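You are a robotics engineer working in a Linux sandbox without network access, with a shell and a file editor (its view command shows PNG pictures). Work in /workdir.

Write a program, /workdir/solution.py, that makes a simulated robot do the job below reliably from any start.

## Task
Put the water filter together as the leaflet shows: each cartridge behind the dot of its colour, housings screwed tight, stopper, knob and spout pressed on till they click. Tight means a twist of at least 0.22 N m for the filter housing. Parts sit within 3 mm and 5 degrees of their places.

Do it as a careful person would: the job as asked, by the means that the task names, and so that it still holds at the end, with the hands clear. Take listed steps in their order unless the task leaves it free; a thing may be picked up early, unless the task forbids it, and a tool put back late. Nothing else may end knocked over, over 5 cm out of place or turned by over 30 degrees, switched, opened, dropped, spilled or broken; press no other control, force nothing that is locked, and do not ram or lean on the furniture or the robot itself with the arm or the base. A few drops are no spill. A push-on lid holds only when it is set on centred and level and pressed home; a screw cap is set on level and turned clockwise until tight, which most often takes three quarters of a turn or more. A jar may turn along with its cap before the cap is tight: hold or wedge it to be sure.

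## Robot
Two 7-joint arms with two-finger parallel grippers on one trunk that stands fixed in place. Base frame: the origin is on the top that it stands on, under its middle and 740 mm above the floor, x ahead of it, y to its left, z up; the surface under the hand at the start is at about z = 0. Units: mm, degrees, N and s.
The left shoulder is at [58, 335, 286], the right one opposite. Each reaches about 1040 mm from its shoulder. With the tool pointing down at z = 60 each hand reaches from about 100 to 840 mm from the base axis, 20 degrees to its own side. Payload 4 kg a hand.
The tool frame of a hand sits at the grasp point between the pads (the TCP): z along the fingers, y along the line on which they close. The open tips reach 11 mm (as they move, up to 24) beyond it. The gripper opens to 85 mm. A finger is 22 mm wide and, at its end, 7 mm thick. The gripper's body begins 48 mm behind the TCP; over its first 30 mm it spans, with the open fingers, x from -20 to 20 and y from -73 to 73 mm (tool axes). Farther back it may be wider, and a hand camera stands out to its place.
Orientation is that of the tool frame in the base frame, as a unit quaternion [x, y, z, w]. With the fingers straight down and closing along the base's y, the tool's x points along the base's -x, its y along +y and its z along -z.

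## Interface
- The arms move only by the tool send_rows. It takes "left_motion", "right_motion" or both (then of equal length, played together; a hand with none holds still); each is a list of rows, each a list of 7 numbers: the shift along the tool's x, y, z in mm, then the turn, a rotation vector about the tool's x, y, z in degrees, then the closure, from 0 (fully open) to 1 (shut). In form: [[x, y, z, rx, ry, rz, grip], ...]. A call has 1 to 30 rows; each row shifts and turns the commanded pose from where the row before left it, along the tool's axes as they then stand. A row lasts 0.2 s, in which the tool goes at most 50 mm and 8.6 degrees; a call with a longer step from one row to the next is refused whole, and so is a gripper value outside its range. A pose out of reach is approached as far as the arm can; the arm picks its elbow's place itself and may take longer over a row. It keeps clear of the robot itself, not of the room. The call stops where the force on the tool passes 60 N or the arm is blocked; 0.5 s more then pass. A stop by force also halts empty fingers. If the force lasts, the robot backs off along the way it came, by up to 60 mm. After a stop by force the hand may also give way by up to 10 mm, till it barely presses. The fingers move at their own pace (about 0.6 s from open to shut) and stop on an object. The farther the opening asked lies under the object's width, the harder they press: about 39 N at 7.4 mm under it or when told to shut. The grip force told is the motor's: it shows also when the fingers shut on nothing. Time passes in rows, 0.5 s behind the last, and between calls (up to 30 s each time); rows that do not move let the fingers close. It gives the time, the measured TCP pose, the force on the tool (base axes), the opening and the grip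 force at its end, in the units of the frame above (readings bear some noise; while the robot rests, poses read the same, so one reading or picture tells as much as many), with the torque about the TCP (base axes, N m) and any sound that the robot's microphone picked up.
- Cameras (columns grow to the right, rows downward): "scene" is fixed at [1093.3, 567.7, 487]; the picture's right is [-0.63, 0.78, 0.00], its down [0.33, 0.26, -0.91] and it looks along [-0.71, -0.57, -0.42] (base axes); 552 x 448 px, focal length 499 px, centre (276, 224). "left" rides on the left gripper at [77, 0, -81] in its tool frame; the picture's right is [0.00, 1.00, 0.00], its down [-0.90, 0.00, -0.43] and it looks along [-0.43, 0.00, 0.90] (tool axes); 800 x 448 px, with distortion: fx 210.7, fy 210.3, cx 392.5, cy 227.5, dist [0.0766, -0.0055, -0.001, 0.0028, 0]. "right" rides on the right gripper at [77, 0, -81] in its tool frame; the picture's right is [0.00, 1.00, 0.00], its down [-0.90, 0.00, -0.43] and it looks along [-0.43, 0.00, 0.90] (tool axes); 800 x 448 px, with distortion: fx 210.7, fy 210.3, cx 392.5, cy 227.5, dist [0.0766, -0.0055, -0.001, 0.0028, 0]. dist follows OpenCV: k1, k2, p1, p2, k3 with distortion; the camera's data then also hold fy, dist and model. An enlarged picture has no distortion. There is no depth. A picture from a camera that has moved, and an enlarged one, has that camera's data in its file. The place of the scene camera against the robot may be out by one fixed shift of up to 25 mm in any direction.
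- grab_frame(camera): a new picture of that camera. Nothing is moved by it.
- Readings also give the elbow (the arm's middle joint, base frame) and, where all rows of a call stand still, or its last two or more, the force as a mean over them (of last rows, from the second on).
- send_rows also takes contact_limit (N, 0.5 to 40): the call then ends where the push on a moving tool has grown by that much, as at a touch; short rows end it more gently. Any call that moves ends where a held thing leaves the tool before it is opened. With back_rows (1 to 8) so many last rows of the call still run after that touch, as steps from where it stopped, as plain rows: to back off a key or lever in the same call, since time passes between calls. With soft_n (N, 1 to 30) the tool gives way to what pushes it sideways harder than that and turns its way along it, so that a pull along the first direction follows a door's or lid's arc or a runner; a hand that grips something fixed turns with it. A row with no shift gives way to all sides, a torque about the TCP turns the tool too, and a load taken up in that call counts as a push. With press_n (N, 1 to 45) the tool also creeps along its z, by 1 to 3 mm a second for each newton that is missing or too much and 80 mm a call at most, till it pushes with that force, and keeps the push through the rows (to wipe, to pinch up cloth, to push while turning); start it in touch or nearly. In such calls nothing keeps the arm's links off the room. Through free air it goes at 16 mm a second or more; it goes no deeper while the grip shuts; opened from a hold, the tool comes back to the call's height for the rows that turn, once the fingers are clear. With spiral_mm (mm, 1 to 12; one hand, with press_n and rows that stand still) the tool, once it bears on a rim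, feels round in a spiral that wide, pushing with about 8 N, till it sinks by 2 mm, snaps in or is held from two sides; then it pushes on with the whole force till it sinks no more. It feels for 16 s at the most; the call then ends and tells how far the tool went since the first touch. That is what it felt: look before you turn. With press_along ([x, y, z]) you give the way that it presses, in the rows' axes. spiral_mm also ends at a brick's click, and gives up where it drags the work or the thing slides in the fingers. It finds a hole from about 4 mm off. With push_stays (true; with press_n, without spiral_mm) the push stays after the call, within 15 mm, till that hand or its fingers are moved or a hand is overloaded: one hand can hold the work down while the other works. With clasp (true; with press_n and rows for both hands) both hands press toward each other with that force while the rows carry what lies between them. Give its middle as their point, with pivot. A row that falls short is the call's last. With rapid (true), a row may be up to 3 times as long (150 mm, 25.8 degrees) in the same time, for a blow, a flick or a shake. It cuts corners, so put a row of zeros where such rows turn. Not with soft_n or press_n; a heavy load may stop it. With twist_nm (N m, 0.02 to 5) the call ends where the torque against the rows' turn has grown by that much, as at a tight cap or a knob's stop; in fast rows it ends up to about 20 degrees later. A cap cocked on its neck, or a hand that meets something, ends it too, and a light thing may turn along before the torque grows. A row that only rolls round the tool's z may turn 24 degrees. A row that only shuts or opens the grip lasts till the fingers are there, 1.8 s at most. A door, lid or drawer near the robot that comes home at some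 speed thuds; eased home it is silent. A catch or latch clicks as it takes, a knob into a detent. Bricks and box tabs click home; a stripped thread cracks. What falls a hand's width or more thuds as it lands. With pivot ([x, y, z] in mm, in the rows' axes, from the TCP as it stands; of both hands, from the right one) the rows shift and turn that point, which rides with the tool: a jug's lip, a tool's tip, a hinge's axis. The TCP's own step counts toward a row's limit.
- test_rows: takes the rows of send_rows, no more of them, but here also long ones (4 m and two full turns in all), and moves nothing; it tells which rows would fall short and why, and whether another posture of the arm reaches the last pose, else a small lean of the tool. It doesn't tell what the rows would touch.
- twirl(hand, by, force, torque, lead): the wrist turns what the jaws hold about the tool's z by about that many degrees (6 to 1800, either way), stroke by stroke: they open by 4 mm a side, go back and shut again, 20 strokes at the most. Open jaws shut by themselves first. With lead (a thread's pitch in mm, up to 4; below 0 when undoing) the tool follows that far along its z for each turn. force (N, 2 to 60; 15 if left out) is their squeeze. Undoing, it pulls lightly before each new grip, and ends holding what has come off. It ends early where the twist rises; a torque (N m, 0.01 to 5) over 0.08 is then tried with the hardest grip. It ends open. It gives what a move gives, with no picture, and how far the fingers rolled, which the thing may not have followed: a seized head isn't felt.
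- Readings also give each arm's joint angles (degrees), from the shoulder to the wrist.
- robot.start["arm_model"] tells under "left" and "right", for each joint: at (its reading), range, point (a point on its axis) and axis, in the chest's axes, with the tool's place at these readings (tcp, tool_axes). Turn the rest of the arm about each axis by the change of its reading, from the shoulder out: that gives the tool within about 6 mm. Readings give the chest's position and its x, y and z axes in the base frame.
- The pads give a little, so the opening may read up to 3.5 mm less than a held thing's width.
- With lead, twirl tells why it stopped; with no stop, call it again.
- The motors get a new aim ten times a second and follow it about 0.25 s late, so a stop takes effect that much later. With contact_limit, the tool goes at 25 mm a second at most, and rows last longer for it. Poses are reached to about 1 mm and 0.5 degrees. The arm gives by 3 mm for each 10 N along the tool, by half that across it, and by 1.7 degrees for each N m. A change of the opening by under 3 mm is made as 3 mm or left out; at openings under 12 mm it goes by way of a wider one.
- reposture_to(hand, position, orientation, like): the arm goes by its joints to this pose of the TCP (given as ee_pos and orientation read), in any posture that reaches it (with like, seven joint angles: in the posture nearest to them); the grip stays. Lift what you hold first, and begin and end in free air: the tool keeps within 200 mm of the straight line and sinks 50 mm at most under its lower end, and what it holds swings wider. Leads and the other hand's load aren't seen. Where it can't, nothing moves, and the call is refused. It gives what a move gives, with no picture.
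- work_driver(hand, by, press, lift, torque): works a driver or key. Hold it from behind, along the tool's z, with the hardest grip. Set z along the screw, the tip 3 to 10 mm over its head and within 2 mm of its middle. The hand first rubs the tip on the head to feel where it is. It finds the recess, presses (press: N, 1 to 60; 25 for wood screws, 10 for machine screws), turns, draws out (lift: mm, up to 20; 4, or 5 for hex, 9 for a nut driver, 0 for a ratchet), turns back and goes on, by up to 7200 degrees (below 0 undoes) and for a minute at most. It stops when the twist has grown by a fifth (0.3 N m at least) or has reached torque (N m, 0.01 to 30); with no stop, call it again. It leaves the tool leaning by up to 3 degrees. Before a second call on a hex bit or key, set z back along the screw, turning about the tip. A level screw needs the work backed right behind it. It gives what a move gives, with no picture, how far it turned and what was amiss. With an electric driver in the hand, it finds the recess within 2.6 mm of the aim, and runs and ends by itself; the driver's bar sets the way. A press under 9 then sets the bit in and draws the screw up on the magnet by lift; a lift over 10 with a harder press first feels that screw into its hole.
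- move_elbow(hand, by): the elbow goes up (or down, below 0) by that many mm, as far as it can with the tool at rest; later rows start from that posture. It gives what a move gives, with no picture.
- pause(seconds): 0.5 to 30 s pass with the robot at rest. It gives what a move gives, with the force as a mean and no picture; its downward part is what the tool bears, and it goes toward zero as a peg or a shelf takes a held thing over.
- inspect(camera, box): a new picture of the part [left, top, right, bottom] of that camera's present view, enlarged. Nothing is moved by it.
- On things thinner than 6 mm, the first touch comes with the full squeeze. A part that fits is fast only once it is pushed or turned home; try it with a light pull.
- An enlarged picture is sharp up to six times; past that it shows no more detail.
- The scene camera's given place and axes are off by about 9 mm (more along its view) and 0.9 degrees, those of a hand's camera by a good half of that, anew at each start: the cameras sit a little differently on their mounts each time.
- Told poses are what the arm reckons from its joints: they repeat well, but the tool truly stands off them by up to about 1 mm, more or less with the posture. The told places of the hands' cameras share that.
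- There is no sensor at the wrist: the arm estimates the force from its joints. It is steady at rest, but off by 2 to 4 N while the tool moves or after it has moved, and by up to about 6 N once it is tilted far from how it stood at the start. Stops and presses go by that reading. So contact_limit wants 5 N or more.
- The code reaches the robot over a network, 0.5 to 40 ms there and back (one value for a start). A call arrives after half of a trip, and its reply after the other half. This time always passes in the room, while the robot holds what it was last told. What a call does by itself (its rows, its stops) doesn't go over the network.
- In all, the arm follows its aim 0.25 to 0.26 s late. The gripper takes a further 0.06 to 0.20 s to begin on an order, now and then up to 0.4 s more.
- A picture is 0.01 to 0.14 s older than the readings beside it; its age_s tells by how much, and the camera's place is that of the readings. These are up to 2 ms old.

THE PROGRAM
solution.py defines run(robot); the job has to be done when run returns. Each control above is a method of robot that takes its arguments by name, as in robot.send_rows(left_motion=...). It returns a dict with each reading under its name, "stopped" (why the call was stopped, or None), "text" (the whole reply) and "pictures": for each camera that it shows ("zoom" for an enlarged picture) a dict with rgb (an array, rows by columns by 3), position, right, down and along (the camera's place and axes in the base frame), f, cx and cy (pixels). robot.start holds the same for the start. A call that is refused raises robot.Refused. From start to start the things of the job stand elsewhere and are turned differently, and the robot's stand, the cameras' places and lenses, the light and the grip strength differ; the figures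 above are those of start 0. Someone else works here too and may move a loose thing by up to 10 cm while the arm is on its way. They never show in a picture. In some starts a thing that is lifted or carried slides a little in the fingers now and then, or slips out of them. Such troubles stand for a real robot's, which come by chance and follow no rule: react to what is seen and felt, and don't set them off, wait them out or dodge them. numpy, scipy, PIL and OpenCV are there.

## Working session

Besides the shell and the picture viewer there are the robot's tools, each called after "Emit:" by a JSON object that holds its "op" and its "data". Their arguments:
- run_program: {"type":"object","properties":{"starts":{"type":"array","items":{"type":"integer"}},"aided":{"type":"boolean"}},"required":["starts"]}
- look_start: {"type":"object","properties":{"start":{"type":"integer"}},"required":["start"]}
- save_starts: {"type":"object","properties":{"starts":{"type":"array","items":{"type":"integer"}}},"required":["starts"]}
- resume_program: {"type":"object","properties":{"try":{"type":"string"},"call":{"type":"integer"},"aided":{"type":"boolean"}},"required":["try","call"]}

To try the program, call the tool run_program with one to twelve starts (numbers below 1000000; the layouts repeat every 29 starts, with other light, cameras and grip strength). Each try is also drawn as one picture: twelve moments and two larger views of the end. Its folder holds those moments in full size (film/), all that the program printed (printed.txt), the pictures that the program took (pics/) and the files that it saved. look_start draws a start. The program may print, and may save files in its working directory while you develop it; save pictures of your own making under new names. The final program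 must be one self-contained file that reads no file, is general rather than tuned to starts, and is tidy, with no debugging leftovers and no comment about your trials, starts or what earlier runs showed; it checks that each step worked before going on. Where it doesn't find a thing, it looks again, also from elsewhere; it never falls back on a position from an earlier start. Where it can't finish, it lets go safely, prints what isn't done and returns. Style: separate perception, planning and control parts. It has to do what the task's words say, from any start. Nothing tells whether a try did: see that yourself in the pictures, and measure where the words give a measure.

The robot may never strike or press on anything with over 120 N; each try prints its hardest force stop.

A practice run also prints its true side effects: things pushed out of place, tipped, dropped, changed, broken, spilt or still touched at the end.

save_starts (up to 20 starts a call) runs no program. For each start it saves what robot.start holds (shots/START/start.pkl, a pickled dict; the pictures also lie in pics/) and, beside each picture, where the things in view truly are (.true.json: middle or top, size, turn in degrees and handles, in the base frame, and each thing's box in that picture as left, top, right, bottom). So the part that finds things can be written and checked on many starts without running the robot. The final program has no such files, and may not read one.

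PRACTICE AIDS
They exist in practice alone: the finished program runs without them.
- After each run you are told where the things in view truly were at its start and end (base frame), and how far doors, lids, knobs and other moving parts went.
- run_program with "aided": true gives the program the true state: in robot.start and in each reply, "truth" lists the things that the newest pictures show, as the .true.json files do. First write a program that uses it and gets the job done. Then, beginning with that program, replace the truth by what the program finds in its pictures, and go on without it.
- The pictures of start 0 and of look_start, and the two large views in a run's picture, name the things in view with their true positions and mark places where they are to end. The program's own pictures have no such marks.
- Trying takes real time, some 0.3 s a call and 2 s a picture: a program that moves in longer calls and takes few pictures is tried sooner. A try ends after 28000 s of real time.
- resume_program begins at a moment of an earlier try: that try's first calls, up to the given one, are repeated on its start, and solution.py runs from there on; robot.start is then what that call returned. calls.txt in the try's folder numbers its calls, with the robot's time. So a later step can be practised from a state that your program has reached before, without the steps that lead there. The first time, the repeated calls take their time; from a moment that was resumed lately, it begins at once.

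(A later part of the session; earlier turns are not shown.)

```bash
cd /workdir && cat src/00_head.py src/10_models.py src/11_kinds.py
```

```text
"""Assembles the water filter: knob and stopper, rings, cartridges, housings, spout.

The file has four parts: geometry helpers, perception, planning and control;
the job at the end strings them together. Units are mm, degrees and N.
"""
import heapq
import math
from collections import Counter
from dataclasses import dataclass, field, replace
from functools import cached_property
from itertools import chain, permutations, product

import cv2
import numpy as np
from scipy.ndimage import gaussian_filter1d, maximum_filter
from scipy.optimize import least_squares
from scipy.sparse.csgraph import dijkstra
from scipy.spatial.transform import Rotation

# ======================================================================
# Geometry helpers
# ======================================================================

EX, EY, EZ = np.eye(3)
HANDS = ("left", "right")


def other_hand(hand):
    return HANDS[1 - HANDS.index(hand)]


def unit(v):
    v = np.asarray(v, float)
    return v / np.maximum(np.linalg.norm(v, axis=-1, keepdims=True), 1e-9)


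def turn(axis, degrees):
    """Rotation matrix about an axis."""
    return Rotation.from_rotvec(unit(axis) * degrees, degrees=True).as_matrix()


def rotvec(matrix):
    return Rotation.from_matrix(matrix).as_rotvec(degrees=True)


def from_rotvec(vector):
    return Rotation.from_rotvec(vector, degrees=True).as_matrix()


def heading(v):
    return np.degrees(np.arctan2(v[1], v[0]))


def angle_between(a, b):
    return np.degrees(np.arccos(np.clip(unit(a) @ unit(b), -1, 1)))


def align(a, b):
    """Smallest rotation that takes direction a to direction b."""
    axis = np.cross(a, b)
    if np.linalg.norm(axis) < 1e-9:
        axis = np.cross(a, EX if abs(unit(a)[0]) < 0.9 else EY)
    return turn(axis, angle_between(a, b))


@dataclass
class Pose:
    p: np.ndarray
    R: np.ndarray = field(default_factory=lambda: np.eye(3))

    def __post_init__(self):
        self.p = np.asarray(self.p, float)

    def __matmul__(self, other):
        return Pose(self.p + self.R @ other.p, self.R @ other.R)

    def inv(self):
        return Pose(-self.R.T @ self.p, self.R.T)

    def apply(self, points):
        return np.asarray(points, float) @ self.R.T + self.p

    def local(self, points):
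        return (np.asarray(points, float) - self.p) @ self.R

    def shifted(self, by):
        return Pose(self.p + by, self.R)

    def turned(self, rotation, about):
        """The pose after a rotation about a point, both given in the outer frame."""
        return Pose(about + rotation @ (self.p - about), rotation @ self.R)

    def raised(self, by):
        return self.shifted(EZ * by)

    def backed(self, by):
        """The pose drawn back along its own z."""
        return self.shifted(-self.z * by)

    def toward(self, other, share):
        return Pose(self.p + share * (other.p - self.p),
                    self.R @ from_rotvec(share * rotvec(self.R.T @ other.R)))

    def gap(self, other):
        """Distance and angle to another pose."""
        return np.linalg.norm(other.p - self.p), np.linalg.norm(rotvec(self.R.T @ other.R))

    @property
    def z(self):
        return self.R[:, 2]


def tool_down(yaw, pitch=0.0, roll=0.0):
    """Tool orientation, fingers down; pitch leans it about the closing line, roll across it."""
    return turn(EZ, yaw) @ np.diag([-1.0, 1.0, -1.0]) @ turn(EX, roll) @ turn(EY, pitch)


def flat_pose(x, y, yaw, z=0.0):
    return Pose([x, y, z], turn(EZ, yaw))


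def circle(radius, count):
    angles = np.arange(count) * 2 * np.pi / count
    return radius * np.c_[np.cos(angles), np.sin(angles), np.zeros(count)]


@dataclass
class Solid:
    """A box, or a cylinder along its own z that may be bored through, given by half sizes."""
    pose: Pose
    half: tuple
    round: bool = False
    bore: float = -np.inf

    def placed(self, pose):
        return replace(self, pose=pose @ self.pose)

    def distance(self, points):
        local = np.abs(self.pose.local(points))
        x, y, z = local[..., 0], local[..., 1], local[..., 2]
        if self.round:
            radius = np.hypot(x, y)
            gaps = np.maximum(radius - self.half[0], self.bore - radius), z - self.half[2]
        else:
            gaps = x - self.half[0], y - self.half[1], z - self.half[2]
        return np.sqrt(sum(np.maximum(gap, 0) ** 2 for gap in gaps)) + np.minimum(np.maximum.reduce(gaps), 0)


def rod(a, b, radius, bore=-np.inf):
    a, b = np.asarray(a, float), np.asarray(b, float)
    return Solid(Pose((a + b) / 2, align(EZ, b - a)), (radius, radius, np.linalg.norm(b - a) / 2), True, bore)


def clearance(solids, centres, radii, enough=60.0):
    """Least distance of each set of spheres from the solids, told up to `enough`."""
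    least = np.full(centres.shape[:-2], enough)
    flat = centres.reshape(-1, 3)
    middles = np.array([solid.pose.p for solid in solids]).reshape(-1, 3)
    away = np.linalg.norm(middles - middles.clip(flat.min(0), flat.max(0)), axis=1) - np.max(radii)
    for solid, gap in zip(solids, away):
        if gap < math.hypot(*solid.half) + enough:
            least = np.minimum(least, (solid.distance(centres) - radii).min(-1))
    return least


# ======================================================================
# Shapes of the kit and of the gripper
# ======================================================================

# The filter's base, in its own frame: origin on the table under its middle,
# x toward the spout's end, y toward the wall.
DECK = 30.0
BASE_HALF = np.array([165.0, 65.0])
BOSSES = np.array([[-115.0, 15.0], [-25.0, 15.0], [65.0, 15.0]])
DOTS = BOSSES - [0.0, 58.0]
DRAIN_HOLE = np.array([-70.0, -43.0])
SPOUT_HOLE = np.array([135.0, 28.0])
TAP_STEM = np.array([135.0, -36.0])
MARKS = [(dot, 10.2) for dot in DOTS] + [(DRAIN_HOLE, 9.2), (SPOUT_HOLE, 9.2)]
BOSS_RADIUS, BOSS_TOP, SPIGOT_TOP, STEM_TOP = 21.5, 44.0, 60.0, 41.0
BACK_WALL, SIDE_WALL = 385.0, -630.0

FULL_OPENING = 85.0


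def room_solids(base):
    """Table, walls, the robot's mast and the filter's base."""
    solids = [Solid(Pose([0, 0, -500]), (3000, 3000, 500)),
              Solid(base @ Pose([0, BACK_WALL + 500, 0]), (3000, 500, 3000)),
              Solid(base @ Pose([SIDE_WALL - 500, 0, 0]), (500, 3000, 3000)),
              rod([0, 0, 0], [0, 0, 70], 49), Solid(Pose([-22, 0, 80]), (105, 30, 20)),
              rod([0, 0, 90], [-240, 0, 1090], 26),
              Solid(base.raised(DECK / 2), (*BASE_HALF, DECK / 2)),
              Solid(base.raised(3), (BASE_HALF[0] + 24, 12, 3)),
              rod(base.apply([*TAP_STEM, DECK]), base.apply([*TAP_STEM, STEM_TOP]), 3.5)]
    for boss in BOSSES:
        foot = base.apply([*boss, DECK])
        solids += [rod(foot, base.apply([*boss, BOSS_TOP]), BOSS_RADIUS),
                   rod(foot, base.apply([*boss, SPIGOT_TOP]), 5)]
    return solids


def fingertip(opening):
    """How far the fingertips reach beyond the TCP at an opening."""
    return np.sqrt(57.1 ** 2 - (opening / 2 - 4.9) ** 2) - 32.0


def hand_spheres(opening):
    """The gripper with its camera as rows of x, y, z, radius in the tool frame."""
    tip, y = fingertip(opening), opening / 2
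    knuckle = np.array([0, 59, -63 - 24 * opening / FULL_OPENING])
    elbow = np.array([0, y + 21, tip - 52])
    finger = [[x, y + 3.6, tip - z, 3.6] for x in (-7.5, 0, 7.5) for z in (3.6, 10)]
    finger += [[x, y + 5.5, tip - z, 5.5] for x in (-6, 6) for z in (19, 29)]
    finger += [[x, y + 12, tip - 40, 11] for x in (-4, 4)]
    finger += [[*elbow, 13], [*(elbow + knuckle) / 2, 13], [*knuckle, 14], [0, 18, -69, 21]]
    body = [[0, 0, -100, 39], [0, 0, -135, 41], [82, 0, -90, 23], [55, 0, -118, 17],
            [52, 22, -162, 28], [52, -22, -162, 28], [0, 0, -175, 48]]
    finger = np.array(finger, float)
    return np.vstack([finger, finger * [1, -1, 1, 1], body])


@dataclass(eq=False)
class Kind:
    """Shape and colour of a thing in its own frame: origin under its middle, z up as it is mounted."""
    name: str
    colour: str
    solids: list
    rims: list = ()         # circles about z that show as edges: (z, radius)
    reversible: bool = False
    round: bool = True

    @cached_property
    def skin(self):
        """Points all over a thing made of cylinders."""
        def rims(solid):
            outer = circle(solid.half[0], 4 + int(solid.half[0] / 3.5))
            return np.vstack([outer, circle(solid.bore, 30)]) if solid.bore > 0 else outer

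        return np.vstack([solid.pose.apply(rims(solid) + EZ * z) for solid in self.solids
                          for z in np.linspace(-1, 1, 2 + int(solid.half[2] / 12)) * solid.half[2]])

    @cached_property
    def middle(self):
        return np.average([solid.pose.p for solid in self.solids], 0, [np.prod(solid.half) for solid in self.solids])

    @cached_property
    def hull(self):
        """Points on the thing that span it."""
        square = np.array([[1, 1, 0], [1, -1, 0], [-1, -1, 0], [-1, 1, 0]])
        return np.vstack([solid.pose.apply(((circle(1, 12) if solid.round else square) + EZ * end) * solid.half)
                          for solid in self.solids for end in (-1, 1)])


def stack(*discs):
    """Cylinders about z from (radius, bottom, top)."""
    return [rod(EZ * bottom, EZ * top, radius) for radius, bottom, top in discs]


ARCH_RADIUS, ARCH_HEIGHT = 22.2, 97.8


def spout_arch():
    bends = np.radians(np.arange(0, 181, 36))
    arch = ARCH_RADIUS * np.c_[1 - np.cos(bends), 0 * bends, np.sin(bends)] + ARCH_HEIGHT * EZ
    line = [[0, 0, 38], *arch, [2 * ARCH_RADIUS, 0, 85]]
    return [rod(a, b, 4.6) for a, b in zip(line, line[1:])]


KNOB = Kind("knob", "grey", stack((14.5, 0, 19), (12.8, 19, 21)), [(0, 14.5), (18.7, 14.3), (21, 12.1), (0, 3.6)])
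STOPPER = Kind("stopper", "red", stack((3.8, 0, 11), (8.9, 11, 27.6), (7.6, 27.6, 29)),
               [(11, 8.9), (27.6, 8.6), (29, 7.2)])
RING = Kind("ring", "red", [rod([0, 0, 0], [0, 0, 4], 28.1, 22.3)],
            [(z, radius) for z in (0.7, 3.3) for radius in (28.0, 22.4)], True)
CARTRIDGES = {colour: Kind(colour + " cartridge", colour, stack((17.8, 0, 88)),
                           [(0, 17.9), (88, 17.9), (0, 7.5), (88, 7.5), (0.6, 5.3), (87.4, 5.3)], True)
              for colour in ("white", "black", "orange")}
HOUSING = Kind("housing", "blue", stack((28.6, 0, 17), (26.3, 17, 107), (16.4, 107, 123.5)),
               [(0, 28.6), (16.6, 28.6), (0, 22.6), (102, 26.6), (106.2, 26.4), (107.8, 25), (123.8, 15.3)])
SPOUT = Kind("spout", "any", stack((3.8, 0, 11), (16, 11, 16.5), (10.6, 16.5, 38)) + spout_arch(),
             [(11, 16), (16.5, 16), (37, 10.5)], round=False)
BLOCK = Kind("block", "wood", [Solid(Pose([0, 0, 11]), (60, 35, 11))], round=False)
BOARD = Kind("board", "wood", [Solid(Pose([0, 0, 4]), (115, 40, 4))]
             + [Solid(Pose([0, y, 12.5]), (105, 2.5, 4.5)) for y in (-12, 12)], round=False)
LEAFLET = Kind("leaflet", "white", [Solid(Pose([0, 0, 0], turn(EX, -27)) @ Pose([0, 1, 148.5]), (210, 1, 148.5))],
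               round=False)
KIT = [LEAFLET, BLOCK, BOARD, *[HOUSING] * 3, *CARTRIDGES.values(), *[RING] * 3, STOPPER, SPOUT, KNOB]

# What holds a part at the start, and at which height.
HOLDERS = {RING: (BOARD, 17.0), STOPPER: (BLOCK, 11.0), SPOUT: (BLOCK, 11.0)}

# Heights of a part's foot on the base: where it may first touch, where it is let go or fastened from, where it ends.
LEVELS = {KNOB: (41.0, 31.0, 30.0), STOPPER: (30.0, 20.0, 19.0), SPOUT: (30.0, 20.0, 19.0), RING: (46.0, 44.0, 30.0),
          HOUSING: (132.0, 40.0, 34.0), **{kind: (60.0, 44.0, 44.0) for kind in CARTRIDGES.values()}}
```

```bash
cd /workdir && cat src/31_world.py src/32_grips.py
```

```text
# ======================================================================
# Planning: obstacles, postures and routes
# ======================================================================

FREE_AIR = 24.0


class Planner:
    """Finds clear postures and routes for one arm among solids, the other arm standing still."""

    def __init__(self, arms, joints, hand, solids):
        self.arm, self.now, self.solids = arms[hand], joints[hand], solids
        other = other_hand(hand)
        points, _, tcp, R = (v[0] for v in arms[other].forward(joints[other][None]))
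        self.robot = [rod(arm.shoulder * [1, 1, 0], arm.shoulder + 55 * EZ, 56) for arm in arms.values()]
        self.stranger = [self.robot[HANDS.index(other)], rod(points[1], points[3], 66), rod(points[3], points[5], 62),
                         Solid(Pose(points[3]), (62, 62, 62)), Solid(Pose(points[5]), (55, 55, 55)),
                         Solid(Pose(tcp, R) @ Pose([28, 0, -140]), (80, 76, 166))]

    def hand_clearance(self, poses, spheres):
        """Room around the hand, and what it holds, at each tool pose."""
        centres = np.stack([pose.apply(spheres[:, :3]) for pose in poses])
        return np.minimum(clearance(self.solids, centres, spheres[:, 3]),
                          clearance(self.robot + self.stranger, centres, spheres[:, 3]) - 12)

    def link_clearance(self, q):
        """Room around the arm's links, less what their rough shapes may be off by."""
        points, _, tcp, R = self.arm.forward(q)
        shoulder, elbow, wrist = points[:, 1], points[:, 3], points[:, 5]
        flange = tcp - 200 * R[..., 2]
        centres = np.stack([shoulder + s * (elbow - shoulder) for s in (0.3, 0.45, 0.6, 0.75, 0.88, 1)]
                           + [elbow + s * (wrist - elbow) for s in (0.2, 0.4, 0.6, 0.8, 1)]
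                           + [wrist + s * (flange - wrist) for s in (0.5, 1)], 1)
        radii = np.array([52, 50, 50, 52, 58, 64, 56, 50, 46, 48, 56, 50, 46], float)
        least = clearance(self.solids + self.stranger, centres, radii)
        return np.minimum(least, clearance(self.robot, centres[:, 8:], radii[8:])) - 10

    def clearance(self, q, spheres):
        _, _, tcp, R = self.arm.forward(q)
        centres = tcp[:, None] + spheres[:, :3] @ R.transpose(0, 2, 1)
        return np.minimum.reduce([self.link_clearance(q) + 12, clearance(self.solids, centres, spheres[:, 3]),
                                  clearance(self.robot + self.stranger, centres, spheres[:, 3]) - 12])

    def effort(self, q, since):
        """About the seconds it takes to go from one posture to others."""
        change = np.abs(q - since)
        return change[..., :6].max(-1) / 20 + change[..., 6] / 100

    def posture(self, poses, since=None, margin=6.0):
        """Best (cost, posture) at the first pose from which straight moves lead through the rest."""
        q = self.arm.postures(poses[0])
        if not len(q):
            return None
        since = self.now if since is None else since
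        near, error = self.arm.settle(since[None], poses[0].p, poses[0].R, rounds=12)
        q = np.vstack([q, near[error < 1]])
        path, fine = q[:, None], np.ones(len(q), bool)
        for start, end in zip(poses, poses[1:]):
            more, keeps_up = self.arm.follow(path[:, -1], start, end)
            path, fine = np.concatenate([path, more], 1), fine & keeps_up
        limits = self.arm.margin(path).min(1)
        fine &= limits > margin
        if not fine.any():
            return None
        path, limits = path[fine], limits[fine]
        room = self.link_clearance(path.reshape(-1, 7)).reshape(path.shape[:2]).min(1)
        elbow = self.arm.forward(path[:, 0])[0][:, 3, 2]
        cost = (self.effort(path[:, 0], since) + np.maximum(25 - limits, 0) / 3 + np.maximum(35 - room, 0) / 4
                + (710 - elbow) / 60 + np.maximum(15 - np.abs(path[..., 5]).min(1), 0) / 3)
        cost[room < 4] = np.inf
        best = cost.argmin()
        return (cost[best], path[best, 0]) if np.isfinite(cost[best]) else None

    def sweep(self, a, b):
        """Postures along a move by the joints, close enough to test for collisions."""
        change = np.abs(b - a)
        steps = int(max(change[:4].max() / 1.2, change[4:6].max() / 2.5, change[6] / 8)) + 2
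        return np.linspace(a, b, steps)

    def waypoints(self, ends):
        """Postures that tend to lie on the way between two: lifted, drawn back, or folded high over the shoulder."""
        nodes = []
        for q in ends:
            pose = self.arm.pose(q)
            outward = unit(pose.p * [1, 1, 0])
            nodes += [q, np.array([q[0], 12, 0, 75, 0, 93, q[6]]), np.array([q[0], 12, 0, 15, 0, 85, q[6]])]
            for shift in (EZ * 50, EZ * 110, EZ * 160, EZ * 220, -pose.z * 70, (outward + EZ) * 90):
                path, keeps_up = self.arm.follow(q[None], pose, pose.shifted(shift))
                nodes += list(path[keeps_up, -1])
        return np.array([[*q[:6], roll] for q in nodes for roll in ends[:, 6]])

    def reachable(self, q, start):
        """Which postures the robot would take when asked: not at a limit, not with the tool staying where it is."""
        stays = np.linalg.norm(self.arm.forward(q)[2] - self.arm.pose(start).p, axis=1) < 15
        return (self.arm.margin(q) > 4) & ~(stays & (np.abs(q - start)[:, :6].max(1) > 8))

    def route(self, goal, spheres, start=None, patience=1):
        """Postures that lead to the goal by clear joint moves, or None; `patience` scales how long it is sought."""
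        ends = np.array([self.now if start is None else start, goal])
        least = self.clearance(ends, spheres).min() - 2
        for need in sorted({min(22.0, least), min(11.0, least)}, reverse=True):
            chance, nodes, blocked, passed = np.random.default_rng(0), ends, set(), set()
            for spread in (0, *(15, 40) * (patience if need <= 11 else 1), None):
                path = self.search(nodes, spheres, need, blocked, passed)
                if path:
                    return path
                if spread is not None:
                    fresh = chance.normal(chance.choice(nodes, 50), spread) if spread else self.waypoints(ends)
                    clear = self.reachable(fresh, ends[0]) & (self.clearance(fresh, spheres) >= need)
                    nodes = np.vstack([nodes, fresh[clear]])
        return None

    def search(self, nodes, spheres, need, blocked, passed):
        """Shortest way from node 0 to node 1, low if the hand is laden; moves are tested once they lie on it."""
        cost = self.effort(nodes[:, None], nodes) + 0.8
        if len(spheres) > len(hand_spheres(0)):
            cost += self.arm.forward(nodes)[2][:, 2].clip(200) / 60 - 3
        for edge in blocked:
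            cost[edge] = cost[edge[::-1]] = np.inf
        for _ in range(80):
            _, before = dijkstra(cost, indices=0, return_predecessors=True)
            if before[1] < 0:
                return None
            way = [1]
            while way[0] != 0:
                way.insert(0, before[way[0]])
            for edge in zip(way, way[1:]):
                if edge not in passed:
                    sweep = self.sweep(*nodes[list(edge)])
                    if any(self.clearance(part, spheres).min() < need for part in (sweep[::6], sweep)):
                        blocked.add(edge)
                        cost[edge] = cost[edge[::-1]] = np.inf
                        break
                    passed.add(edge)
            else:
                return list(nodes[way[1:]])
        return None

    def way_out(self, tool, spheres, directions, least):
        """A straight move into free air, as (shift, least room on the way), or None."""
        steps, least = np.r_[0, 7, 14, 21, np.arange(30, 261, 10)], max(least, 1)
        for direction in directions:
            room = self.hand_clearance([tool.shifted(direction * step) for step in steps], spheres)
            free = np.flatnonzero((room > np.clip(room.max() - 3, FREE_AIR / 2, FREE_AIR)) & (steps >= least))
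            if len(free) and room[1:free[0] + 1].min() > min(room[0], 1.5) - 0.5:
                return direction * steps[free[0]], room[1:free[0] + 1].min()
        return None

    def best_view(self, tools):
        """The tool pose in free air that is easiest to take, as (posture, pose), or None."""
        room = self.hand_clearance(tools, hand_spheres(FULL_OPENING))
        options = [(self.posture([tool]), tool) for tool, clear in zip(tools, room > FREE_AIR) if clear]
        options = [(found[0] + angle_between(tool.z, -EZ) / 10, found[1], tool) for found, tool in options if found]
        return min(options, key=lambda option: option[0])[1:] if options else None

    def parking(self):
        """A posture that holds the hand high over its own shoulder, out of the other arm's way."""
        q = np.array([[swing, -25, 0, 50, 0, 105, roll] for swing in (0, 10, -10)
                      for roll in (self.now[6].clip(-150, 150), 0, 90, -90, 150)], float)
        return q[self.clearance(q, hand_spheres(FULL_OPENING)).clip(max=20).argmax()]


# ======================================================================
# Planning: grips, picks and placements
# ======================================================================

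@dataclass(eq=False)
class Grip:
    """A way to hold a part: the tool's pose in the part's frame, the part's width there and the opening around it."""
    pose: Pose
    width: float
    opening: float
    cost: float

    @property
    def upright(self):
        return self.pose.z[2] < -0.999


def grips(height, width, depth, pitches=(0,), yaws=(0,), cost=0.0, aside=0.0):
    """Grips about a point on a part's axis, with the fingertips `depth` beyond it."""
    return [Grip(Pose(EZ * height, tool_down(yaw, pitch)) @ Pose([0, aside, depth - fingertip(width)]),
                 width, width + slack, cost + extra + abs(pitch) / 12 + (pitch < 0))
            for pitch, yaw, (slack, extra) in product(pitches, yaws, ((16, 0), (9, 6), (5.5, 25)))]


def side_grips(height, width, depth, pitches, cost):
    """Grips across a cylinder; one that reaches far round it holds best."""
    return grips(height, width, depth, pitches, cost=cost) + grips(height, width, 0.65 * depth, pitches, cost=cost + 14)


def arch_grips():
    """Grips across the bend of the spout's tube, for a spout that lies too close to something for any other."""
    bends = [Pose([ARCH_RADIUS, 0, ARCH_HEIGHT], turn(EY, angle)) @ Pose(-20.1 * EX) for angle in (54, 90, 126)]
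    return [replace(grip, pose=bend @ grip.pose) for bend in bends
            for grip in grips(0, 13.3, 3, (90,), (60, 75, 90, 105, 120, 240, 255, 270, 285, 300), cost=24)]


def usable(kind, options):
    """The grips, cheapest first, by which the open hand comes in without touching the part."""
    def room(grip):
        spheres = hand_spheres(grip.opening)
        centres = np.stack([grip.pose.backed(by).apply(spheres[:, :3]) for by in range(0, 80, 8)])
        return clearance(kind.solids, centres, spheres[:, 3]).min()

    return sorted((grip for grip in options if room(grip) > 2), key=lambda grip: grip.cost)


GRIPS = {kind: usable(kind, options) for kind, options in {
    KNOB: grips(13, 29, 7) + grips(13, 29, 3, (45, 60, -45, 75), cost=5) + grips(8, 29, 3, (135, -135), cost=9),
    STOPPER: grips(21, 17.5, 6) + grips(23, 17.5, 4, (60, 75, -60, 50), cost=5) + grips(17, 17.5, 4, (135, -135), cost=9),
    RING: [grip for aside in (24.3, -24.3) for grip in grips(2, 8, 0.4, aside=aside)],
    **{kind: grips(72, 35.5, 10, (0, 15, -15, 30, -30, 45, -45)) + side_grips(60, 35.5, 12, (45, 60, -45, -60, 75), 3)
       for kind in CARTRIDGES.values()},
    HOUSING: grips(100, 52.6, 16) + grips(117, 33, 6, cost=7) + grips(119, 33, 4, (15, -15, 30, -30), cost=14)
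    + side_grips(82, 52.6, 20, (60, 50, -50, -60, 75, 40, -40, 90), 5)
    + side_grips(55, 52.6, 20, (60, -50, -60, 75, 90), 9) + side_grips(40, 52.6, 20, (130, -130), 12),
    SPOUT: grips(88, 10, 10) + grips(88, 10, 10, yaws=(180,), cost=8)
    + grips(32, 21, 4, (60, 75, -60, 50), range(0, 360, 15), cost=5)
    + grips(62, 9.2, 5, (60, 75, 90), range(0, 360, 15), cost=16) + arch_grips(),
}.items()}


@dataclass
class Pick:
    """From `posture` the hand comes in against `approach` to the part at `source` and leaves by `lift`."""
    cost: float
    grip: Grip
    source: Pose
    posture: np.ndarray
    approach: np.ndarray
    lift: np.ndarray

    def lifted(self, arm):
        """The posture in which the pick ends."""
        tool = self.source @ self.grip.pose
        return arm.follow(self.posture[None], tool.shifted(self.approach), tool.shifted(self.lift))[0][0, -1]


@dataclass
class Placement:
    """From `posture` the hand comes down against `hover` till the part is at `target` and leaves by `retreat`."""
    cost: float
    target: Pose
    posture: np.ndarray
    hover: np.ndarray
    retreat: np.ndarray


def spins(pose):
    """A pose turned about its own z all the way round, beginning with its x in an upright plane."""
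    up = pose.R[2]
    first = heading(up) if abs(up[2]) < 0.9 else 0.0
    return [pose @ flat_pose(0, 0, first + yaw) for yaw in range(0, 360, 15)]


def lookalikes(kind, pose):
    """All poses in which a part fills the same room."""
    poses = [pose] + [pose @ Pose(2 * kind.middle, turn(EX, 180))] * kind.reversible
    return [spun for pose in poses for spun in spins(pose)] if kind.round else poses


def laid_flat(thing, spots, seed):
    """A random few ways to lay a part on spots of the table without turning it over, each as a list of poses."""
    kind, rests = thing.kind, fallen(thing.kind)
    ways = [lookalikes(kind, Pose(spot) @ rest)[::12] for spot in spots for rest in rests
            if abs(rest.z[2] - rests[0].z[2]) < 0.01 and (kind.round or rest.R[2] @ thing.pose.R[2] > -0.5)]
    return [ways[i] for i in np.random.default_rng(seed).permutation(len(ways))[:20]]


def laden(kind, held, width):
    """Spheres of the hand together with a part at a pose in the tool frame."""
    return np.vstack([hand_spheres(width), np.c_[held.apply(kind.skin), np.zeros(len(kind.skin))]])


LIFTS = unit(np.vstack([EZ, circle(0.4, 6) + EZ, circle(1.3, 8) + EZ, circle(4, 8) + EZ]))


def crowding(room):
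    return 2.5 * max(0.0, 6.5 - room)


def fitting(planner, tools, openings):
    """Which tool poses leave room for the hand at each of the openings."""
    return np.all([planner.hand_clearance(tools, hand_spheres(opening)) > 0.3 for opening in openings], 0)


# A ring's wall is best pinched with the fingertips past its underside: how far they sink, and how wide they are open.
RING_SINK, RING_OPENING = 6.5, 13.0


def plan_shove(planner, ring, grip):
    """The least shift of a ring's pose toward the gripped side that leaves a gap for the fingertips under it, or None."""
    tool = (ring @ grip.pose).backed(-RING_SINK)
    shoves = np.arange(0, 10.1)[:, None] * unit(ring.R @ (grip.pose.p * [1, 1, 0]))
    clear = planner.hand_clearance([tool.shifted(shove) for shove in shoves], hand_spheres(RING_OPENING)) > 3.2
    return shoves[clear.argmax()] if clear.any() else None


def plan_pick(planner, thing, grip, lifting=True):
    """The easiest way to take a thing by a grip, or None; the planner must not know the thing."""
    sources = lookalikes(thing.kind, thing.pose)
    tools = [source @ grip.pose for source in sources]
    loaded, picks = laden(thing.kind, grip.pose.inv(), grip.width), []
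    for source, tool, fits in zip(sources, tools, fitting(planner, tools, (grip.opening, grip.width))):
        if not fits or tool.z[2] > -0.5:
            continue
        way_in = planner.way_out(tool, hand_spheres(grip.opening), [-tool.z], 70)
        way_up = way_in and (planner.way_out(tool, loaded, LIFTS, 40) if lifting else (EZ, np.inf))
        found = way_up and planner.posture([tool.shifted(way_in[0]), tool, tool.shifted(way_up[0])])
        if found:
            cost = grip.cost + found[0] + crowding(way_in[1]) + angle_between(way_up[0], EZ) / 4
            if thing.kind is RING:
                shove = plan_shove(planner, source, grip)
                cost += 20 if shove is None else np.linalg.norm(shove) / 2
            picks.append(Pick(cost, grip, source, found[1], way_in[0], way_up[0]))
    return min(picks, key=lambda pick: pick.cost, default=None)


def plan_placement(planner, neighbours, kind, grip, targets, since):
    """The easiest way to set a part held by a grip down at one of the targets, or None."""
    tools = [target @ grip.pose for target in targets]
    loaded, placements = laden(kind, grip.pose.inv(), grip.width), []
    for target, tool, fits in zip(targets, tools, fitting(planner, tools, (grip.width + 9, grip.width))):
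        if not fits or clearance(neighbours, target.apply(kind.skin), 0.0) < -1:
            continue
        steps = np.arange(40, 261, 10)
        free = planner.hand_clearance([tool.raised(step) for step in steps], loaded) > FREE_AIR
        way_down = free.any() and planner.way_out(tool, hand_spheres(grip.width), [EZ], steps[free.argmax()])
        way_back = way_down and planner.way_out(tool, hand_spheres(grip.width + 9), [-tool.z], 70)
        found = way_back and planner.posture([tool.shifted(way_down[0]), tool, tool.shifted(way_back[0])], since)
        if found:
            cost = found[0] + crowding(min(way_down[1], way_back[1]))
            placements.append(Placement(cost, target, found[1], way_down[0], way_back[0]))
    return min(placements, key=lambda placement: placement.cost, default=None)


def roomier_shifts(solids, thing):
    """The level shifts by which a thing slides past the solids to more room, the best first."""
    shifts = circle(1, 16)[:, None] * np.arange(0, 46, 1.5)[:, None]
    gaps = clearance(solids, (thing.pose.apply(thing.kind.skin) + shifts[:, :, None])[..., None, :], 0.0, 35.0)
    free = np.minimum.accumulate(gaps.min(2), 1) > min(gaps[0, 0].min(), 0) - 1
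    gain = (gaps.mean(2) - gaps[0, 0].mean()) * free
    return [shifts[i, gain[i].argmax()] for i in np.argsort(-gain.max(1)) if gain[i].max() > 0.2]


def plan_push(planner, thing, shifts):
    """A way to push a thing by one of the shifts with shut fingertips, as (posture, first tool pose, stroke), or None."""
    heights, spheres = thing.pose.apply(thing.kind.skin)[:, 2], hand_spheres(0)

    def gaps(tools):
        return clearance(thing.solids, np.stack([tool.apply(spheres[:, :3]) for tool in tools]), spheres[:, 3])

    for shift in shifts:
        for height, yaw in product(np.arange(heights.min() + 1, heights.max() - 2, 3), range(0, 360, 90)):
            centred = Pose([*thing.middle[:2], height + fingertip(0)], tool_down(heading(shift) + yaw))
            line = [centred.shifted(step * unit(shift)) for step in range(-110, 20, 1)]
            near = gaps(line) < 0
            start, stroke = line[near.argmax() - 4], shift + 4 * unit(shift)
            way = [start.raised(by) for by in (90, 60, 40, 20, 10)] + [start.shifted(stroke * i / 5) for i in range(6)]
            way += [way[-1].raised(by) for by in (20, 50, 90)]
            if near.any() and gaps(way[:6]).min() > 1 and planner.hand_clearance(way, spheres).min() > 0.8:
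                found = planner.posture(way)
                if found:
                    return found[1], start, stroke
    return None


def plan_transfer(planners, surcharge, neighbours, thing, options, goals):
    """The easiest (hand, pick, targets) that brings a thing to a goal, or None.

    `planners` holds a planner for each hand, and `surcharge` rates a hand with a grip. `goals` are lists of
    target poses, the best first; with None in their place the thing is only gripped where it is.
    """
    def work_out(hand, grip):
        """Yields (cost, None) before each slow step, so that the most promising way is always pursued first."""
        planner, extra = planners[hand], surcharge(hand, grip)
        yield extra + grip.cost + 6, None
        pick = plan_pick(planner, thing, grip, goals is not None)
        if not pick:
            return
        for rank, targets in enumerate([None] if goals is None else goals):
            cost = extra + pick.cost + 3 * rank
            yield cost + 3, None
            placement = targets and plan_placement(planner, neighbours, thing.kind, grip, targets, pick.posture)
            if targets and not placement:
                continue
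            cost += placement.cost if placement else 3
            yield cost, None
            if not planner.route(pick.posture, hand_spheres(grip.opening)):
                return
            if not placement or planner.route(placement.posture, laden(thing.kind, grip.pose.inv(), grip.width),
                                              pick.lifted(planner.arm)):
                yield cost, (hand, pick, targets)

    ways = heapq.merge(*(work_out(hand, grip) for grip, hand in product(options, planners)), key=lambda way: way[0])
    return next((plan for _, plan in ways if plan), None)


def spare_spots(scene, thing, near):
    """A few bare places on the table, with room around them, where a thing can wait; those near a point first."""
    points = scene.base.apply([[x, y, 0] for x in range(-440, 441, 30) for y in range(-290, 91, 30)])
    room = clearance(scene.solids(thing)[1:], (points[:, None] + EZ * np.array([[10], [60], [110]])), 0.0, 140.0)
    spots = []
    for i in np.argsort(np.linalg.norm(points - near, axis=1) - 3 * room):
        if (len(spots) < 5 and room[i] > 62 and all(np.linalg.norm(points[i] - spot) > 85 for spot in spots)
                and scene.is_bare(points[i], 45)):
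            spots.append(points[i])
    return spots


@dataclass(eq=False)
class Seat:
    """A place on the base, with the part that is mounted there once it is."""
    name: str
    kind: Kind
    foot: Pose
    part: Thing = None
    attempts: int = 0

    def __post_init__(self):
        self.mouth, self.loose, self.home = (self.foot.raised(level) for level in LEVELS[self.kind])

    def fill(self, thing):
        thing.pose, thing.mounted, self.part = self.home, True, thing

    def holds(self, thing):
        """Whether a thing is on this seat, fastened or not; a ring that still sits aslant goes down under the housing."""
        offset = self.home.local(thing.middle) - thing.kind.middle
        upright = abs(thing.pose.z[2]) if thing.kind.reversible else thing.pose.z[2]
        sideways, height, slant = (2.5, 7.5, 0.95) if thing.kind is RING else (4, 9, 0.99)
        return np.hypot(*offset[:2]) < sideways and abs(offset[2]) < height and upright > slant


def leaflet_steps(base, dots):
    """The seats in the leaflet's order; those of one step may be filled in any order."""
    def seat(name, kind, place):
        return Seat(name, kind, base @ Pose([*place, 0]))

    bosses = list(zip(dots, BOSSES))
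    return [[seat("knob", KNOB, TAP_STEM), seat("stopper", STOPPER, DRAIN_HOLE)],
            [seat(f"ring behind the {dot} dot", RING, boss) for dot, boss in bosses],
            [seat(f"{dot} cartridge", CARTRIDGES[dot], boss) for dot, boss in bosses],
            [seat(f"housing behind the {dot} dot", HOUSING, boss) for dot, boss in bosses],
            [seat("spout", SPOUT, SPOUT_HOLE)]]
```

```bash
cd /workdir && cat src/41_looking.py src/42_handling.py
```

```text
# ======================================================================
# Control: moving about and looking
# ======================================================================

class Scout:
    """Moves one arm at a time through free air, the other parked, and keeps the scene up to date."""

    def __init__(self, robot):
        self.rig, self.scene, self.hand, self.unseen = Rig(robot), None, None, []

    @property
    def tool(self):
        return self.rig.pose(self.hand)

    def planner(self, hand=None, without=None):
        """A planner for a hand, with the other one where it will be while this one works."""
        hand, joints, solids = hand or self.hand, self.rig.joints(), self.scene.solids(without) + self.unseen
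        if hand != self.hand:
            joints[self.hand] = Planner(self.rig.arms, joints, self.hand, solids).parking()
        return Planner(self.rig.arms, joints, hand, solids)

    def travel(self, posture, spheres=None, without=None):
        spheres = hand_spheres(self.rig.width(self.hand)) if spheres is None else spheres
        for _ in range(4):
            route = self.planner(without=without).route(posture, spheres, patience=6)
            if route is None:
                break
            for waypoint in route:
                stopped = self.rig.swing(self.hand, waypoint)
                if stopped:
                    raise Trouble(stopped)
                if waypoint is not route[-1] and np.abs(self.rig.joints()[self.hand] - waypoint).max() > 8:
                    break
            else:
                return
        raise Trouble(f"no clear way for the {self.hand} arm")

    def park(self):
        self.travel(self.planner().parking())

    def use(self, hand):
        if hand != self.hand:
            self.park()
            self.hand = hand

    def viewpoints(self, hand, point, distance, used_yaws=(), apart=120, pitches=(0, 20, -15)):
        """Tool poses from which a hand's camera looks at a point, turned well away from some yaws."""
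        focus = self.rig.mounts[hand].apply(EZ * distance)
        turns = [tool_down(yaw, pitch) for yaw in range(0, 360, 20) for pitch in pitches
                 if all(abs((yaw - used + 180) % 360 - 180) >= apart for used in used_yaws)]
        tools = [Pose(point - R @ focus, R) for R in turns]
        return [tool for tool in tools if tool.p[2] > 170]

    def go_look(self, tools):
        """Takes the hand, opened, to the easiest of some poses; tells whether it got there."""
        found = tools and self.planner().best_view(tools)
        if not found:
            return False
        try:
            self.travel(found[0], hand_spheres(FULL_OPENING))
        except Trouble as trouble:
            print("Could not look from there:", trouble)
            return False
        self.rig.set_opening(self.hand, FULL_OPENING)
        return True

    def vantages(self, point, distance, count):
        """Takes a camera to look at a point from `count` sides, the other hand's where need be; yields the hand."""
        yaws = []
        for hand in (self.hand, other_hand(self.hand)):
            while len(yaws) < count:
                tools = self.viewpoints(hand, point, distance, yaws) or self.viewpoints(hand, point, distance + 50, yaws)
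                if not tools or not self.planner(hand).best_view(tools):
                    break
                self.use(hand)
                if not self.go_look(tools):
                    break
                yaws.append(heading(-self.tool.R[:, 0]))
                yield hand

    def look_at(self, point, distance, count):
        return [self.rig.wide_view(hand) for hand in self.vantages(point, distance, count)]

    def find_base(self):
        """Finds the base roughly, lifting the hands for a wider view if need be."""
        base = find_base(list(self.rig.lenses.values()))
        for _ in range(2):
            if base is None:
                for hand in HANDS:
                    self.rig.line(hand, self.rig.pose(hand).shifted([-30, 0, 70]), contact_limit=15)
                base = find_base([self.rig.wide_view(hand) for hand in HANDS])
        if base is None:
            raise Trouble("the filter's base is nowhere to be seen")
        return base

    def look_about(self):
        """Takes close shots of the base's marks from all sides and wide shots of the table; returns both lists."""
        base, rig, hand, close, wide, yaws = self.scene.base, self.rig, self.hand, [], [], []
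        marks = np.array([[*mark, DECK] for mark, _ in MARKS])
        rims = base.apply(marks[:, None] + circle(15, 4))

        def shows_marks(tool):
            return replace(rig.lenses[hand], pose=rig.camera(hand, tool)).sees(rims).all(1).sum() >= 4

        for x, distance, pitch in (0, 390, 0), (0, 390, 0), (-60, 280, 20), (60, 300, -15), (30, 270, 0), (-30, 320, 25):
            for apart in (120, 55, 25, 0):
                tools = self.viewpoints(hand, base.apply([x, -40, DECK]), distance, yaws, apart, [pitch])
                if self.go_look([tool for tool in tools if shows_marks(tool)]):
                    yaws.append(heading(-self.tool.R[:, 0]))
                    close.append(rig.close_shot(hand, base.apply(marks), 65))
                    wide += [rig.wide_shot(hand)] if distance > 350 else []
                    break
        for x in (-300, 300):
            if self.go_look(self.viewpoints(hand, base.apply([x, -60, 0]), 400)):
                wide.append(rig.wide_shot(hand))
        return close, wide

    def calibrate(self):
        """Measures the base's pose and the errors of arms and cameras; returns wide views of the table."""
        rig, scene, close, wide = self.rig, self.scene, [], []
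        for hand in HANDS:
            self.use(hand)
            for shots, more in zip((close, wide), self.look_about()):
                shots += more
        for search in (True, True, False):
            scene.base, rig.calibrations, seen = adjust(close, scene.base, rig.calibrations, search)
        if min(seen.values()) < 10:
            raise Trouble("the base's marks are not to be made out")
        for hand, calibration in rig.calibrations.items():
            calibration.gains = white_balance([calibration.view(shot) for shot in wide if shot.hand == hand], scene.base)
        return [rig.calibrations[shot.hand].view(shot) for shot in wide]

    def get_to_know(self):
        """Finds the base and all things; returns the colours of the dots."""
        scene = self.scene = Scene(self.find_base())
        self.unseen = [Solid(scene.base @ Pose([50, 250, 135]), (320, 170, 135)), Solid(Pose(EZ * 70), (2000, 2000, 70))]
        self.hand = "right"
        views = self.calibrate()
        scene.survey(views)
        if not all(thing.pose for thing in scene.things):
            scene.survey(views + self.look_everywhere())
        self.unseen = [] if scene.of_kind(LEAFLET)[0].pose else self.unseen[:1]
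        return read_dots(views, scene.base)

    def look_everywhere(self):
        return [view for x, y in ((-330, 0), (-200, -200), (0, 0), (120, -200), (330, -30))
                for view in self.look_at(self.scene.base.apply([x, y, 0]), 350, 1)]

    def sightings(self, kind, near):
        """Yields what close looks make of each place where a lost part may be, first about a point, then anywhere."""
        scene, views = self.scene, []
        for area in (scene.around(near, 179), TABLE_AREA):
            views += self.look_everywhere() if area is TABLE_AREA else self.look_at(near * [1, 1, 0], 340, 2)
            scene.review(views)
            for rivals in scene.guesses(kind, views, area)[:3] if views else []:
                points = np.vstack([rival.pose.apply(kind.hull) for rival in rivals[:4]])
                close = [self.rig.close_view(hand, points) for hand in self.vantages(rivals[0].middle, 290, 2)]
                if close:
                    yield identify(rivals, close, scene.solids())

    def seek(self, thing, near):
        """Finds a part that is not where it was."""
        best = Thing(thing.kind, quality=PRESENT + 0.05)
        for _ in range(3):
            for sighting in self.sightings(thing.kind, near):
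                best = max(best, sighting, key=lambda match: match.quality)
                if best.quality > GOOD:
                    break
            if best.pose:
                thing.pose, thing.examined = best.pose, True
                return
            self.use(other_hand(self.hand))
        raise Hopeless(f"a {thing.kind.name} is nowhere to be seen")

    def study(self, thing, views=()):
        """Refits a resting thing in a new close picture, along with earlier ones; returns it, or None if it's gone."""
        kind, hiders = thing.kind, self.scene.solids(thing)
        view = self.rig.close_view(self.hand, thing.pose.apply(kind.hull))
        pose, quality = fit_closely(kind, [view], thing.pose, *freedom(kind, thing.pose, 2.5), hiders)
        if quality < (PRESENT if views or thing.examined else GOOD):
            return None
        if views and np.linalg.norm(pose.apply(kind.middle) - thing.middle) < 4:
            pose, _ = fit_closely(kind, [*views, view], pose, *freedom(kind, pose, 2.0), hiders)
        thing.pose = pose
        return view

    def sits_home(self, thing, seat, least):
        """Whether a new picture shows a thing at its final place on a seat."""
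        kind = thing.kind
        view = self.rig.close_view(self.hand, seat.home.apply(kind.hull))
        pose, quality = fit_closely(kind, [view], seat.home, [0.6, 0.6, 3, 1, 1, 0 if kind.round else 3], np.eye(3),
                                    self.scene.solids(thing))
        distance, angle = seat.home.gap(pose)
        return quality > least and distance < 3.5 and angle < 4.5


# ======================================================================
# Control: picking, placing and fastening
# ======================================================================

TOUCH = 8.0                             # N, ends a guarded move
PRESS_FORCES = (18, 24, 30, 37, 45)     # N, tried in turn till a part clicks
TIGHT = 0.45                            # N m, twice what a housing needs
THREAD_PITCH = 3.0


@dataclass
class Hold:
    """A thing in the hand: its pose in the tool frame, and where it was taken from."""
    thing: Thing
    grip: Grip
    pose: Pose
    source: Pose


class Fitter(Scout):
    """Handles the parts."""

    def __init__(self, robot):
        super().__init__(robot)
        self.hold, self.last_seen = None, {}

    def move(self, target, stride=30.0, **options):
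        stopped = self.rig.line(self.hand, target, stride, **options)
        self.check_hold()
        if stopped and "contact_limit" not in options:
            raise Trouble(stopped)
        return stopped

    def lose(self, thing, point, why):
        thing.pose, thing.examined, self.last_seen[thing] = None, False, point
        raise Trouble(f"the {thing.kind.name} {why}")

    def check_hold(self):
        hold = self.hold
        if hold and self.rig.width(self.hand) < max(hold.grip.width - 8, 3):
            self.hold = None
            self.lose(hold.thing, self.tool.p, "slipped out of the fingers")

    def back_off(self):
        """Takes the empty hand into free air, and well up where a lost part may be near it."""
        tool, spheres, planner = self.tool, hand_spheres(self.rig.width(self.hand)), self.planner()
        unsure = tool.p[2] < 210 and not all(thing.pose for thing in self.last_seen)
        if unsure or planner.hand_clearance([tool], spheres)[0] < FREE_AIR:
            way = planner.way_out(tool, spheres, [-tool.z, EZ], 70 if unsure else 30)
            self.move(tool.shifted(way[0] if way else -70 * tool.z), 5, contact_limit=20)

    def reach_for(self, thing, pick):
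        """Brings the open fingers about a thing, looking from afar and from near."""
        rig, hand, grip = self.rig, self.hand, pick.grip
        thing.pose = pick.source
        rig.set_opening(hand, grip.opening)
        self.travel(pick.posture)
        rig.rest(hand)
        if self.scene.review([rig.wide_view(hand)], thing):
            raise Trouble("something has been moved")
        views = [self.confirm(thing, [], 7)]
        aim = thing.pose @ grip.pose
        self.move(aim.shifted(pick.approach))
        for back in (24, 8, 0):
            if self.move(aim.backed(back), 4, contact_limit=TOUCH) and self.tool.gap(aim)[0] > 2.5:
                self.lose(thing, thing.middle, "was met by the fingers too early")
        self.confirm(thing, views, 4)
        aim = thing.pose @ grip.pose
        if self.tool.gap(aim)[0] > 1.5:
            self.move(aim, 2, contact_limit=TOUCH)

    def confirm(self, thing, views, tolerance):
        """Takes a close look at a thing that is about to be gripped, and returns that view."""
        before = thing.middle
        view = self.study(thing, views)
        if view is None:
            self.lose(thing, before, "is not where it was")
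        if np.linalg.norm(thing.middle - before) > tolerance:
            raise Trouble(f"the {thing.kind.name} is a little off where it was")
        return view

    def straddle(self, ring, grip):
        """Brings the fingertips well down about a ring's thin wall, edging it over a gap if there is one near."""
        shove = plan_shove(self.planner(without=ring), ring.pose, grip)
        self.move((ring.pose @ grip.pose).backed(-1.6), 1.5)
        self.rig.set_opening(self.hand, RING_OPENING)
        if shove is not None and shove.any():
            ring.pose = ring.pose.shifted(shove)
            self.move(self.tool.shifted(shove), 2)
        self.move((ring.pose @ grip.pose).backed(-RING_SINK), 1, contact_limit=6)

    def take(self, thing, pick):
        rig, hand, grip = self.rig, self.hand, pick.grip
        self.reach_for(thing, pick)
        if thing.kind is RING:
            self.straddle(thing, grip)
        rig.set_opening(hand, 0)
        rig.rest(hand)
        if abs(rig.width(hand) - grip.width + 0.5) > 3.5:
            rig.set_opening(hand, grip.opening)
            self.lose(thing, thing.middle, "is not between the fingers as it should be")
        residual = (self.tool.inv() @ thing.pose @ grip.pose).p * [1, 0, 1]
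        self.hold = Hold(thing, grip, grip.pose.inv().shifted(residual), thing.pose)

    def lift(self, pick):
        """Lifts the held thing clear; tells whether it came, which a part that is fast does not."""
        start = self.tool
        if self.move(start.shifted(unit(pick.lift) * 14), 1.5, contact_limit=TOUCH):
            self.move(start)
            return False
        self.move(start.shifted(pick.lift), 20)
        return True

    def study_hold(self, freely):
        """Measures how the held thing lies in the hand: whether it has slid down or, `freely`, in any way."""
        hold, tool, kind = self.hold, self.tool, self.hold.thing.kind
        prior, across = tool @ hold.pose, tool.R[:, 1]
        view = self.rig.close_view(self.hand, prior.apply(kind.hull), 16)
        axes = np.c_[unit(np.cross(across, prior.z)), across, prior.z]
        if kind is RING:
            spreads = [[1.0, 1.0, 0.15, 0.2, 0.2, 0], [2.0, 2.0, 1.0, 3.0, 5.0, 0]]
        else:
            spreads = [[0.12, 0.12, slide, 0.08, 0.08, 0.08] for slide in (1.5, 6)] + [[2.5, 0.3, 4, 0.4, 3, 0.5]]
        best, least = prior, PRESENT
        for spread in spreads if freely else spreads[:-1]:
            pose, quality = fit_closely(kind, [view], prior, spread, axes)
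            if quality > least:
                best, least = pose, quality + 0.05
        hold.pose = tool.inv() @ best

    def carry(self, targets):
        """Brings the held thing over the easiest of the targets."""
        hold, kind = self.hold, self.hold.thing.kind
        planner = self.planner(without=hold.thing)
        placement = plan_placement(planner, self.scene.thing_solids(hold.thing), kind, hold.grip, targets, planner.now)
        if placement is None:
            raise Trouble(f"no way to set the {kind.name} down there")
        try:
            self.travel(placement.posture, laden(kind, hold.pose, hold.grip.width), hold.thing)
        finally:
            self.check_hold()
        self.move((placement.target @ hold.pose.inv()).shifted(placement.hover))
        return placement

    def lower(self, placement, first_touch, tolerance):
        """Lowers the held thing till it bears on something, feeling for the opening if it stops on a rim.

        `first_touch` tells how far above its target it may first meet anything, `tolerance` how far it may stay.
        """
        hold, kind, rig = self.hold, self.hold.thing.kind, self.rig
        for attempt in range(3):
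            self.study_hold(freely=attempt > 0)
            aim = placement.target @ hold.pose.inv()

            def height():
                return self.tool.p[2] - aim.p[2]

            self.move(aim.shifted(placement.hover))
            stages = [first_touch + 20, first_touch + 6] + ([18, 8] if first_touch > 30 else [])
            stages += [max(0, -hold.pose.local(EZ * fingertip(0))[2]) if kind is RING else -5]
            for stage in stages:
                if self.move(aim.raised(min(stage, placement.hover[2])), 2 if stage is stages[-1] else 5,
                             contact_limit=TOUCH):
                    break
            if first_touch > 5 and 1.5 < height() < 20:
                rig.push(self.hand, 10, soft_n=3)
            if first_touch > 5 and tolerance < height() < 20:
                rig.push(self.hand, 10, spiral_mm=5)
            self.check_hold()
            if height() < tolerance:
                return
            self.move(self.tool.raised(placement.hover[2] - height()), 15)
        raise Trouble(f"the {kind.name} does not go down into its place")

    def let_go(self, pose, retreat):
        """Releases the held thing, which is at a pose, and draws back."""
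        hold, self.hold = self.hold, None
        hold.thing.pose = pose
        if self.rig.width(self.hand) < hold.grip.width + 6:
            self.rig.set_opening(self.hand, hold.grip.width + 9)
        start = self.tool
        self.move(start.shifted(unit(retreat) * 12), 4)
        self.move(start.shifted(retreat), 20)

    def set_down(self, targets):
        placement = self.carry(targets)
        self.lower(placement, 0, 8 if abs(placement.target.z[2]) > 0.9 else 30)
        self.let_go(placement.target, placement.retreat)

    def nudge(self, thing, shifts):
        """Pushes a thing that cannot be gripped where it lies by one of the shifts; it then has to be looked for."""
        plans = ((hand, plan_push(self.planner(hand, thing), thing, shifts)) for hand in (self.hand, other_hand(self.hand)))
        hand, plan = next(((hand, plan) for hand, plan in plans if plan), (None, None))
        if not plan:
            self.lose(thing, thing.middle, "can be neither gripped nor pushed")
        posture, start, stroke = plan
        self.use(hand)
        self.rig.set_opening(hand, 0)
        self.travel(posture)
        if not (self.move(start.raised(12), 5, contact_limit=TOUCH) or self.move(start, 2, contact_limit=TOUCH)):
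            self.move(start.shifted(stroke), 2, contact_limit=TOUCH)
            self.move(self.tool.shifted(-3 * unit(stroke)), 2)
        self.lose(thing, thing.middle + stroke, "had to be pushed")

    def press_home(self):
        """Pushes down ever harder; tells whether something clicked."""
        before = self.rig.clicks
        for force in PRESS_FORCES:
            self.rig.push(self.hand, force, soft_n=3)
            if self.rig.clicks > before:
                return True
        return False

    def press_from_above(self, thing, seat):
        """Presses a loose part home with the shut fingertips; tells whether it clicked."""
        top = seat.loose.apply(EZ * (thing.kind.hull[:, 2].max() + fingertip(0)))
        planner = self.planner(without=thing)
        tools = [Pose(top, R) for R in [tool_down(yaw) for yaw in range(0, 360, 15)]]
        options = [(planner.posture([tool.raised(50), tool]), tool) for tool, room
                   in zip(tools, planner.hand_clearance(tools, hand_spheres(0))) if room > 8]
        options = [(*found, tool) for found, tool in options if found]
        if not options:
            raise Trouble(f"no way to press on the {thing.kind.name}")
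        _, posture, tool = min(options, key=lambda option: option[0])
        self.rig.set_opening(self.hand, 0)
        self.travel(posture)
        self.move(tool.raised(10), 20)
        before = self.rig.clicks
        self.move(tool.raised(-4), 2, contact_limit=TOUCH)
        clicked = self.rig.clicks > before or self.press_home()
        self.move(tool.raised(70), 15)
        self.rig.set_opening(self.hand, FULL_OPENING)
        return clicked

    def screw_tight(self):
        """Turns the held housing till the twist is high enough; tells whether it got there."""
        rig, hand = self.rig, self.hand
        for by in (1000, 400):
            stopped = rig.twirl(hand, by=by, force=40, torque=TIGHT, lead=THREAD_PITCH)
            if stopped:
                break
        roll = rig.joints()[hand][6]
        rig.roll(hand, (roll.clip(-140, 140) - roll) * rig.arms[hand].signs[6])
        return "torque" in str(stopped)

    def put_away(self):
        """Sets whatever the hand holds down safely and takes the hand into free air."""
        if self.hold:
            hold, scene = self.hold, self.scene
            way = self.planner(without=hold.thing).way_out(
                self.tool, laden(hold.thing.kind, hold.pose, hold.grip.width), [EZ], 0)
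            self.move(self.tool.shifted(way[0] if way else EZ * 100), 3, contact_limit=15)
            spots = [Pose(spot) @ resting(hold.thing.kind, hold.source.R) for spot in spare_spots(scene, hold.thing, self.tool.p)]
            for targets in [[hold.source]] + [[pose.turned(turn(EZ, yaw), pose.p) for yaw in range(0, 360, 30)]
                                              for pose in spots]:
                try:
                    if self.hold:
                        self.set_down(targets)
                except Trouble as trouble:
                    print("Could not put it there:", trouble)
        if self.hold:
            self.move(self.tool.raised(-self.tool.p[2]), 3, contact_limit=TOUCH)
            self.let_go(self.tool @ self.hold.pose, -70 * self.tool.z)
        self.back_off()
```

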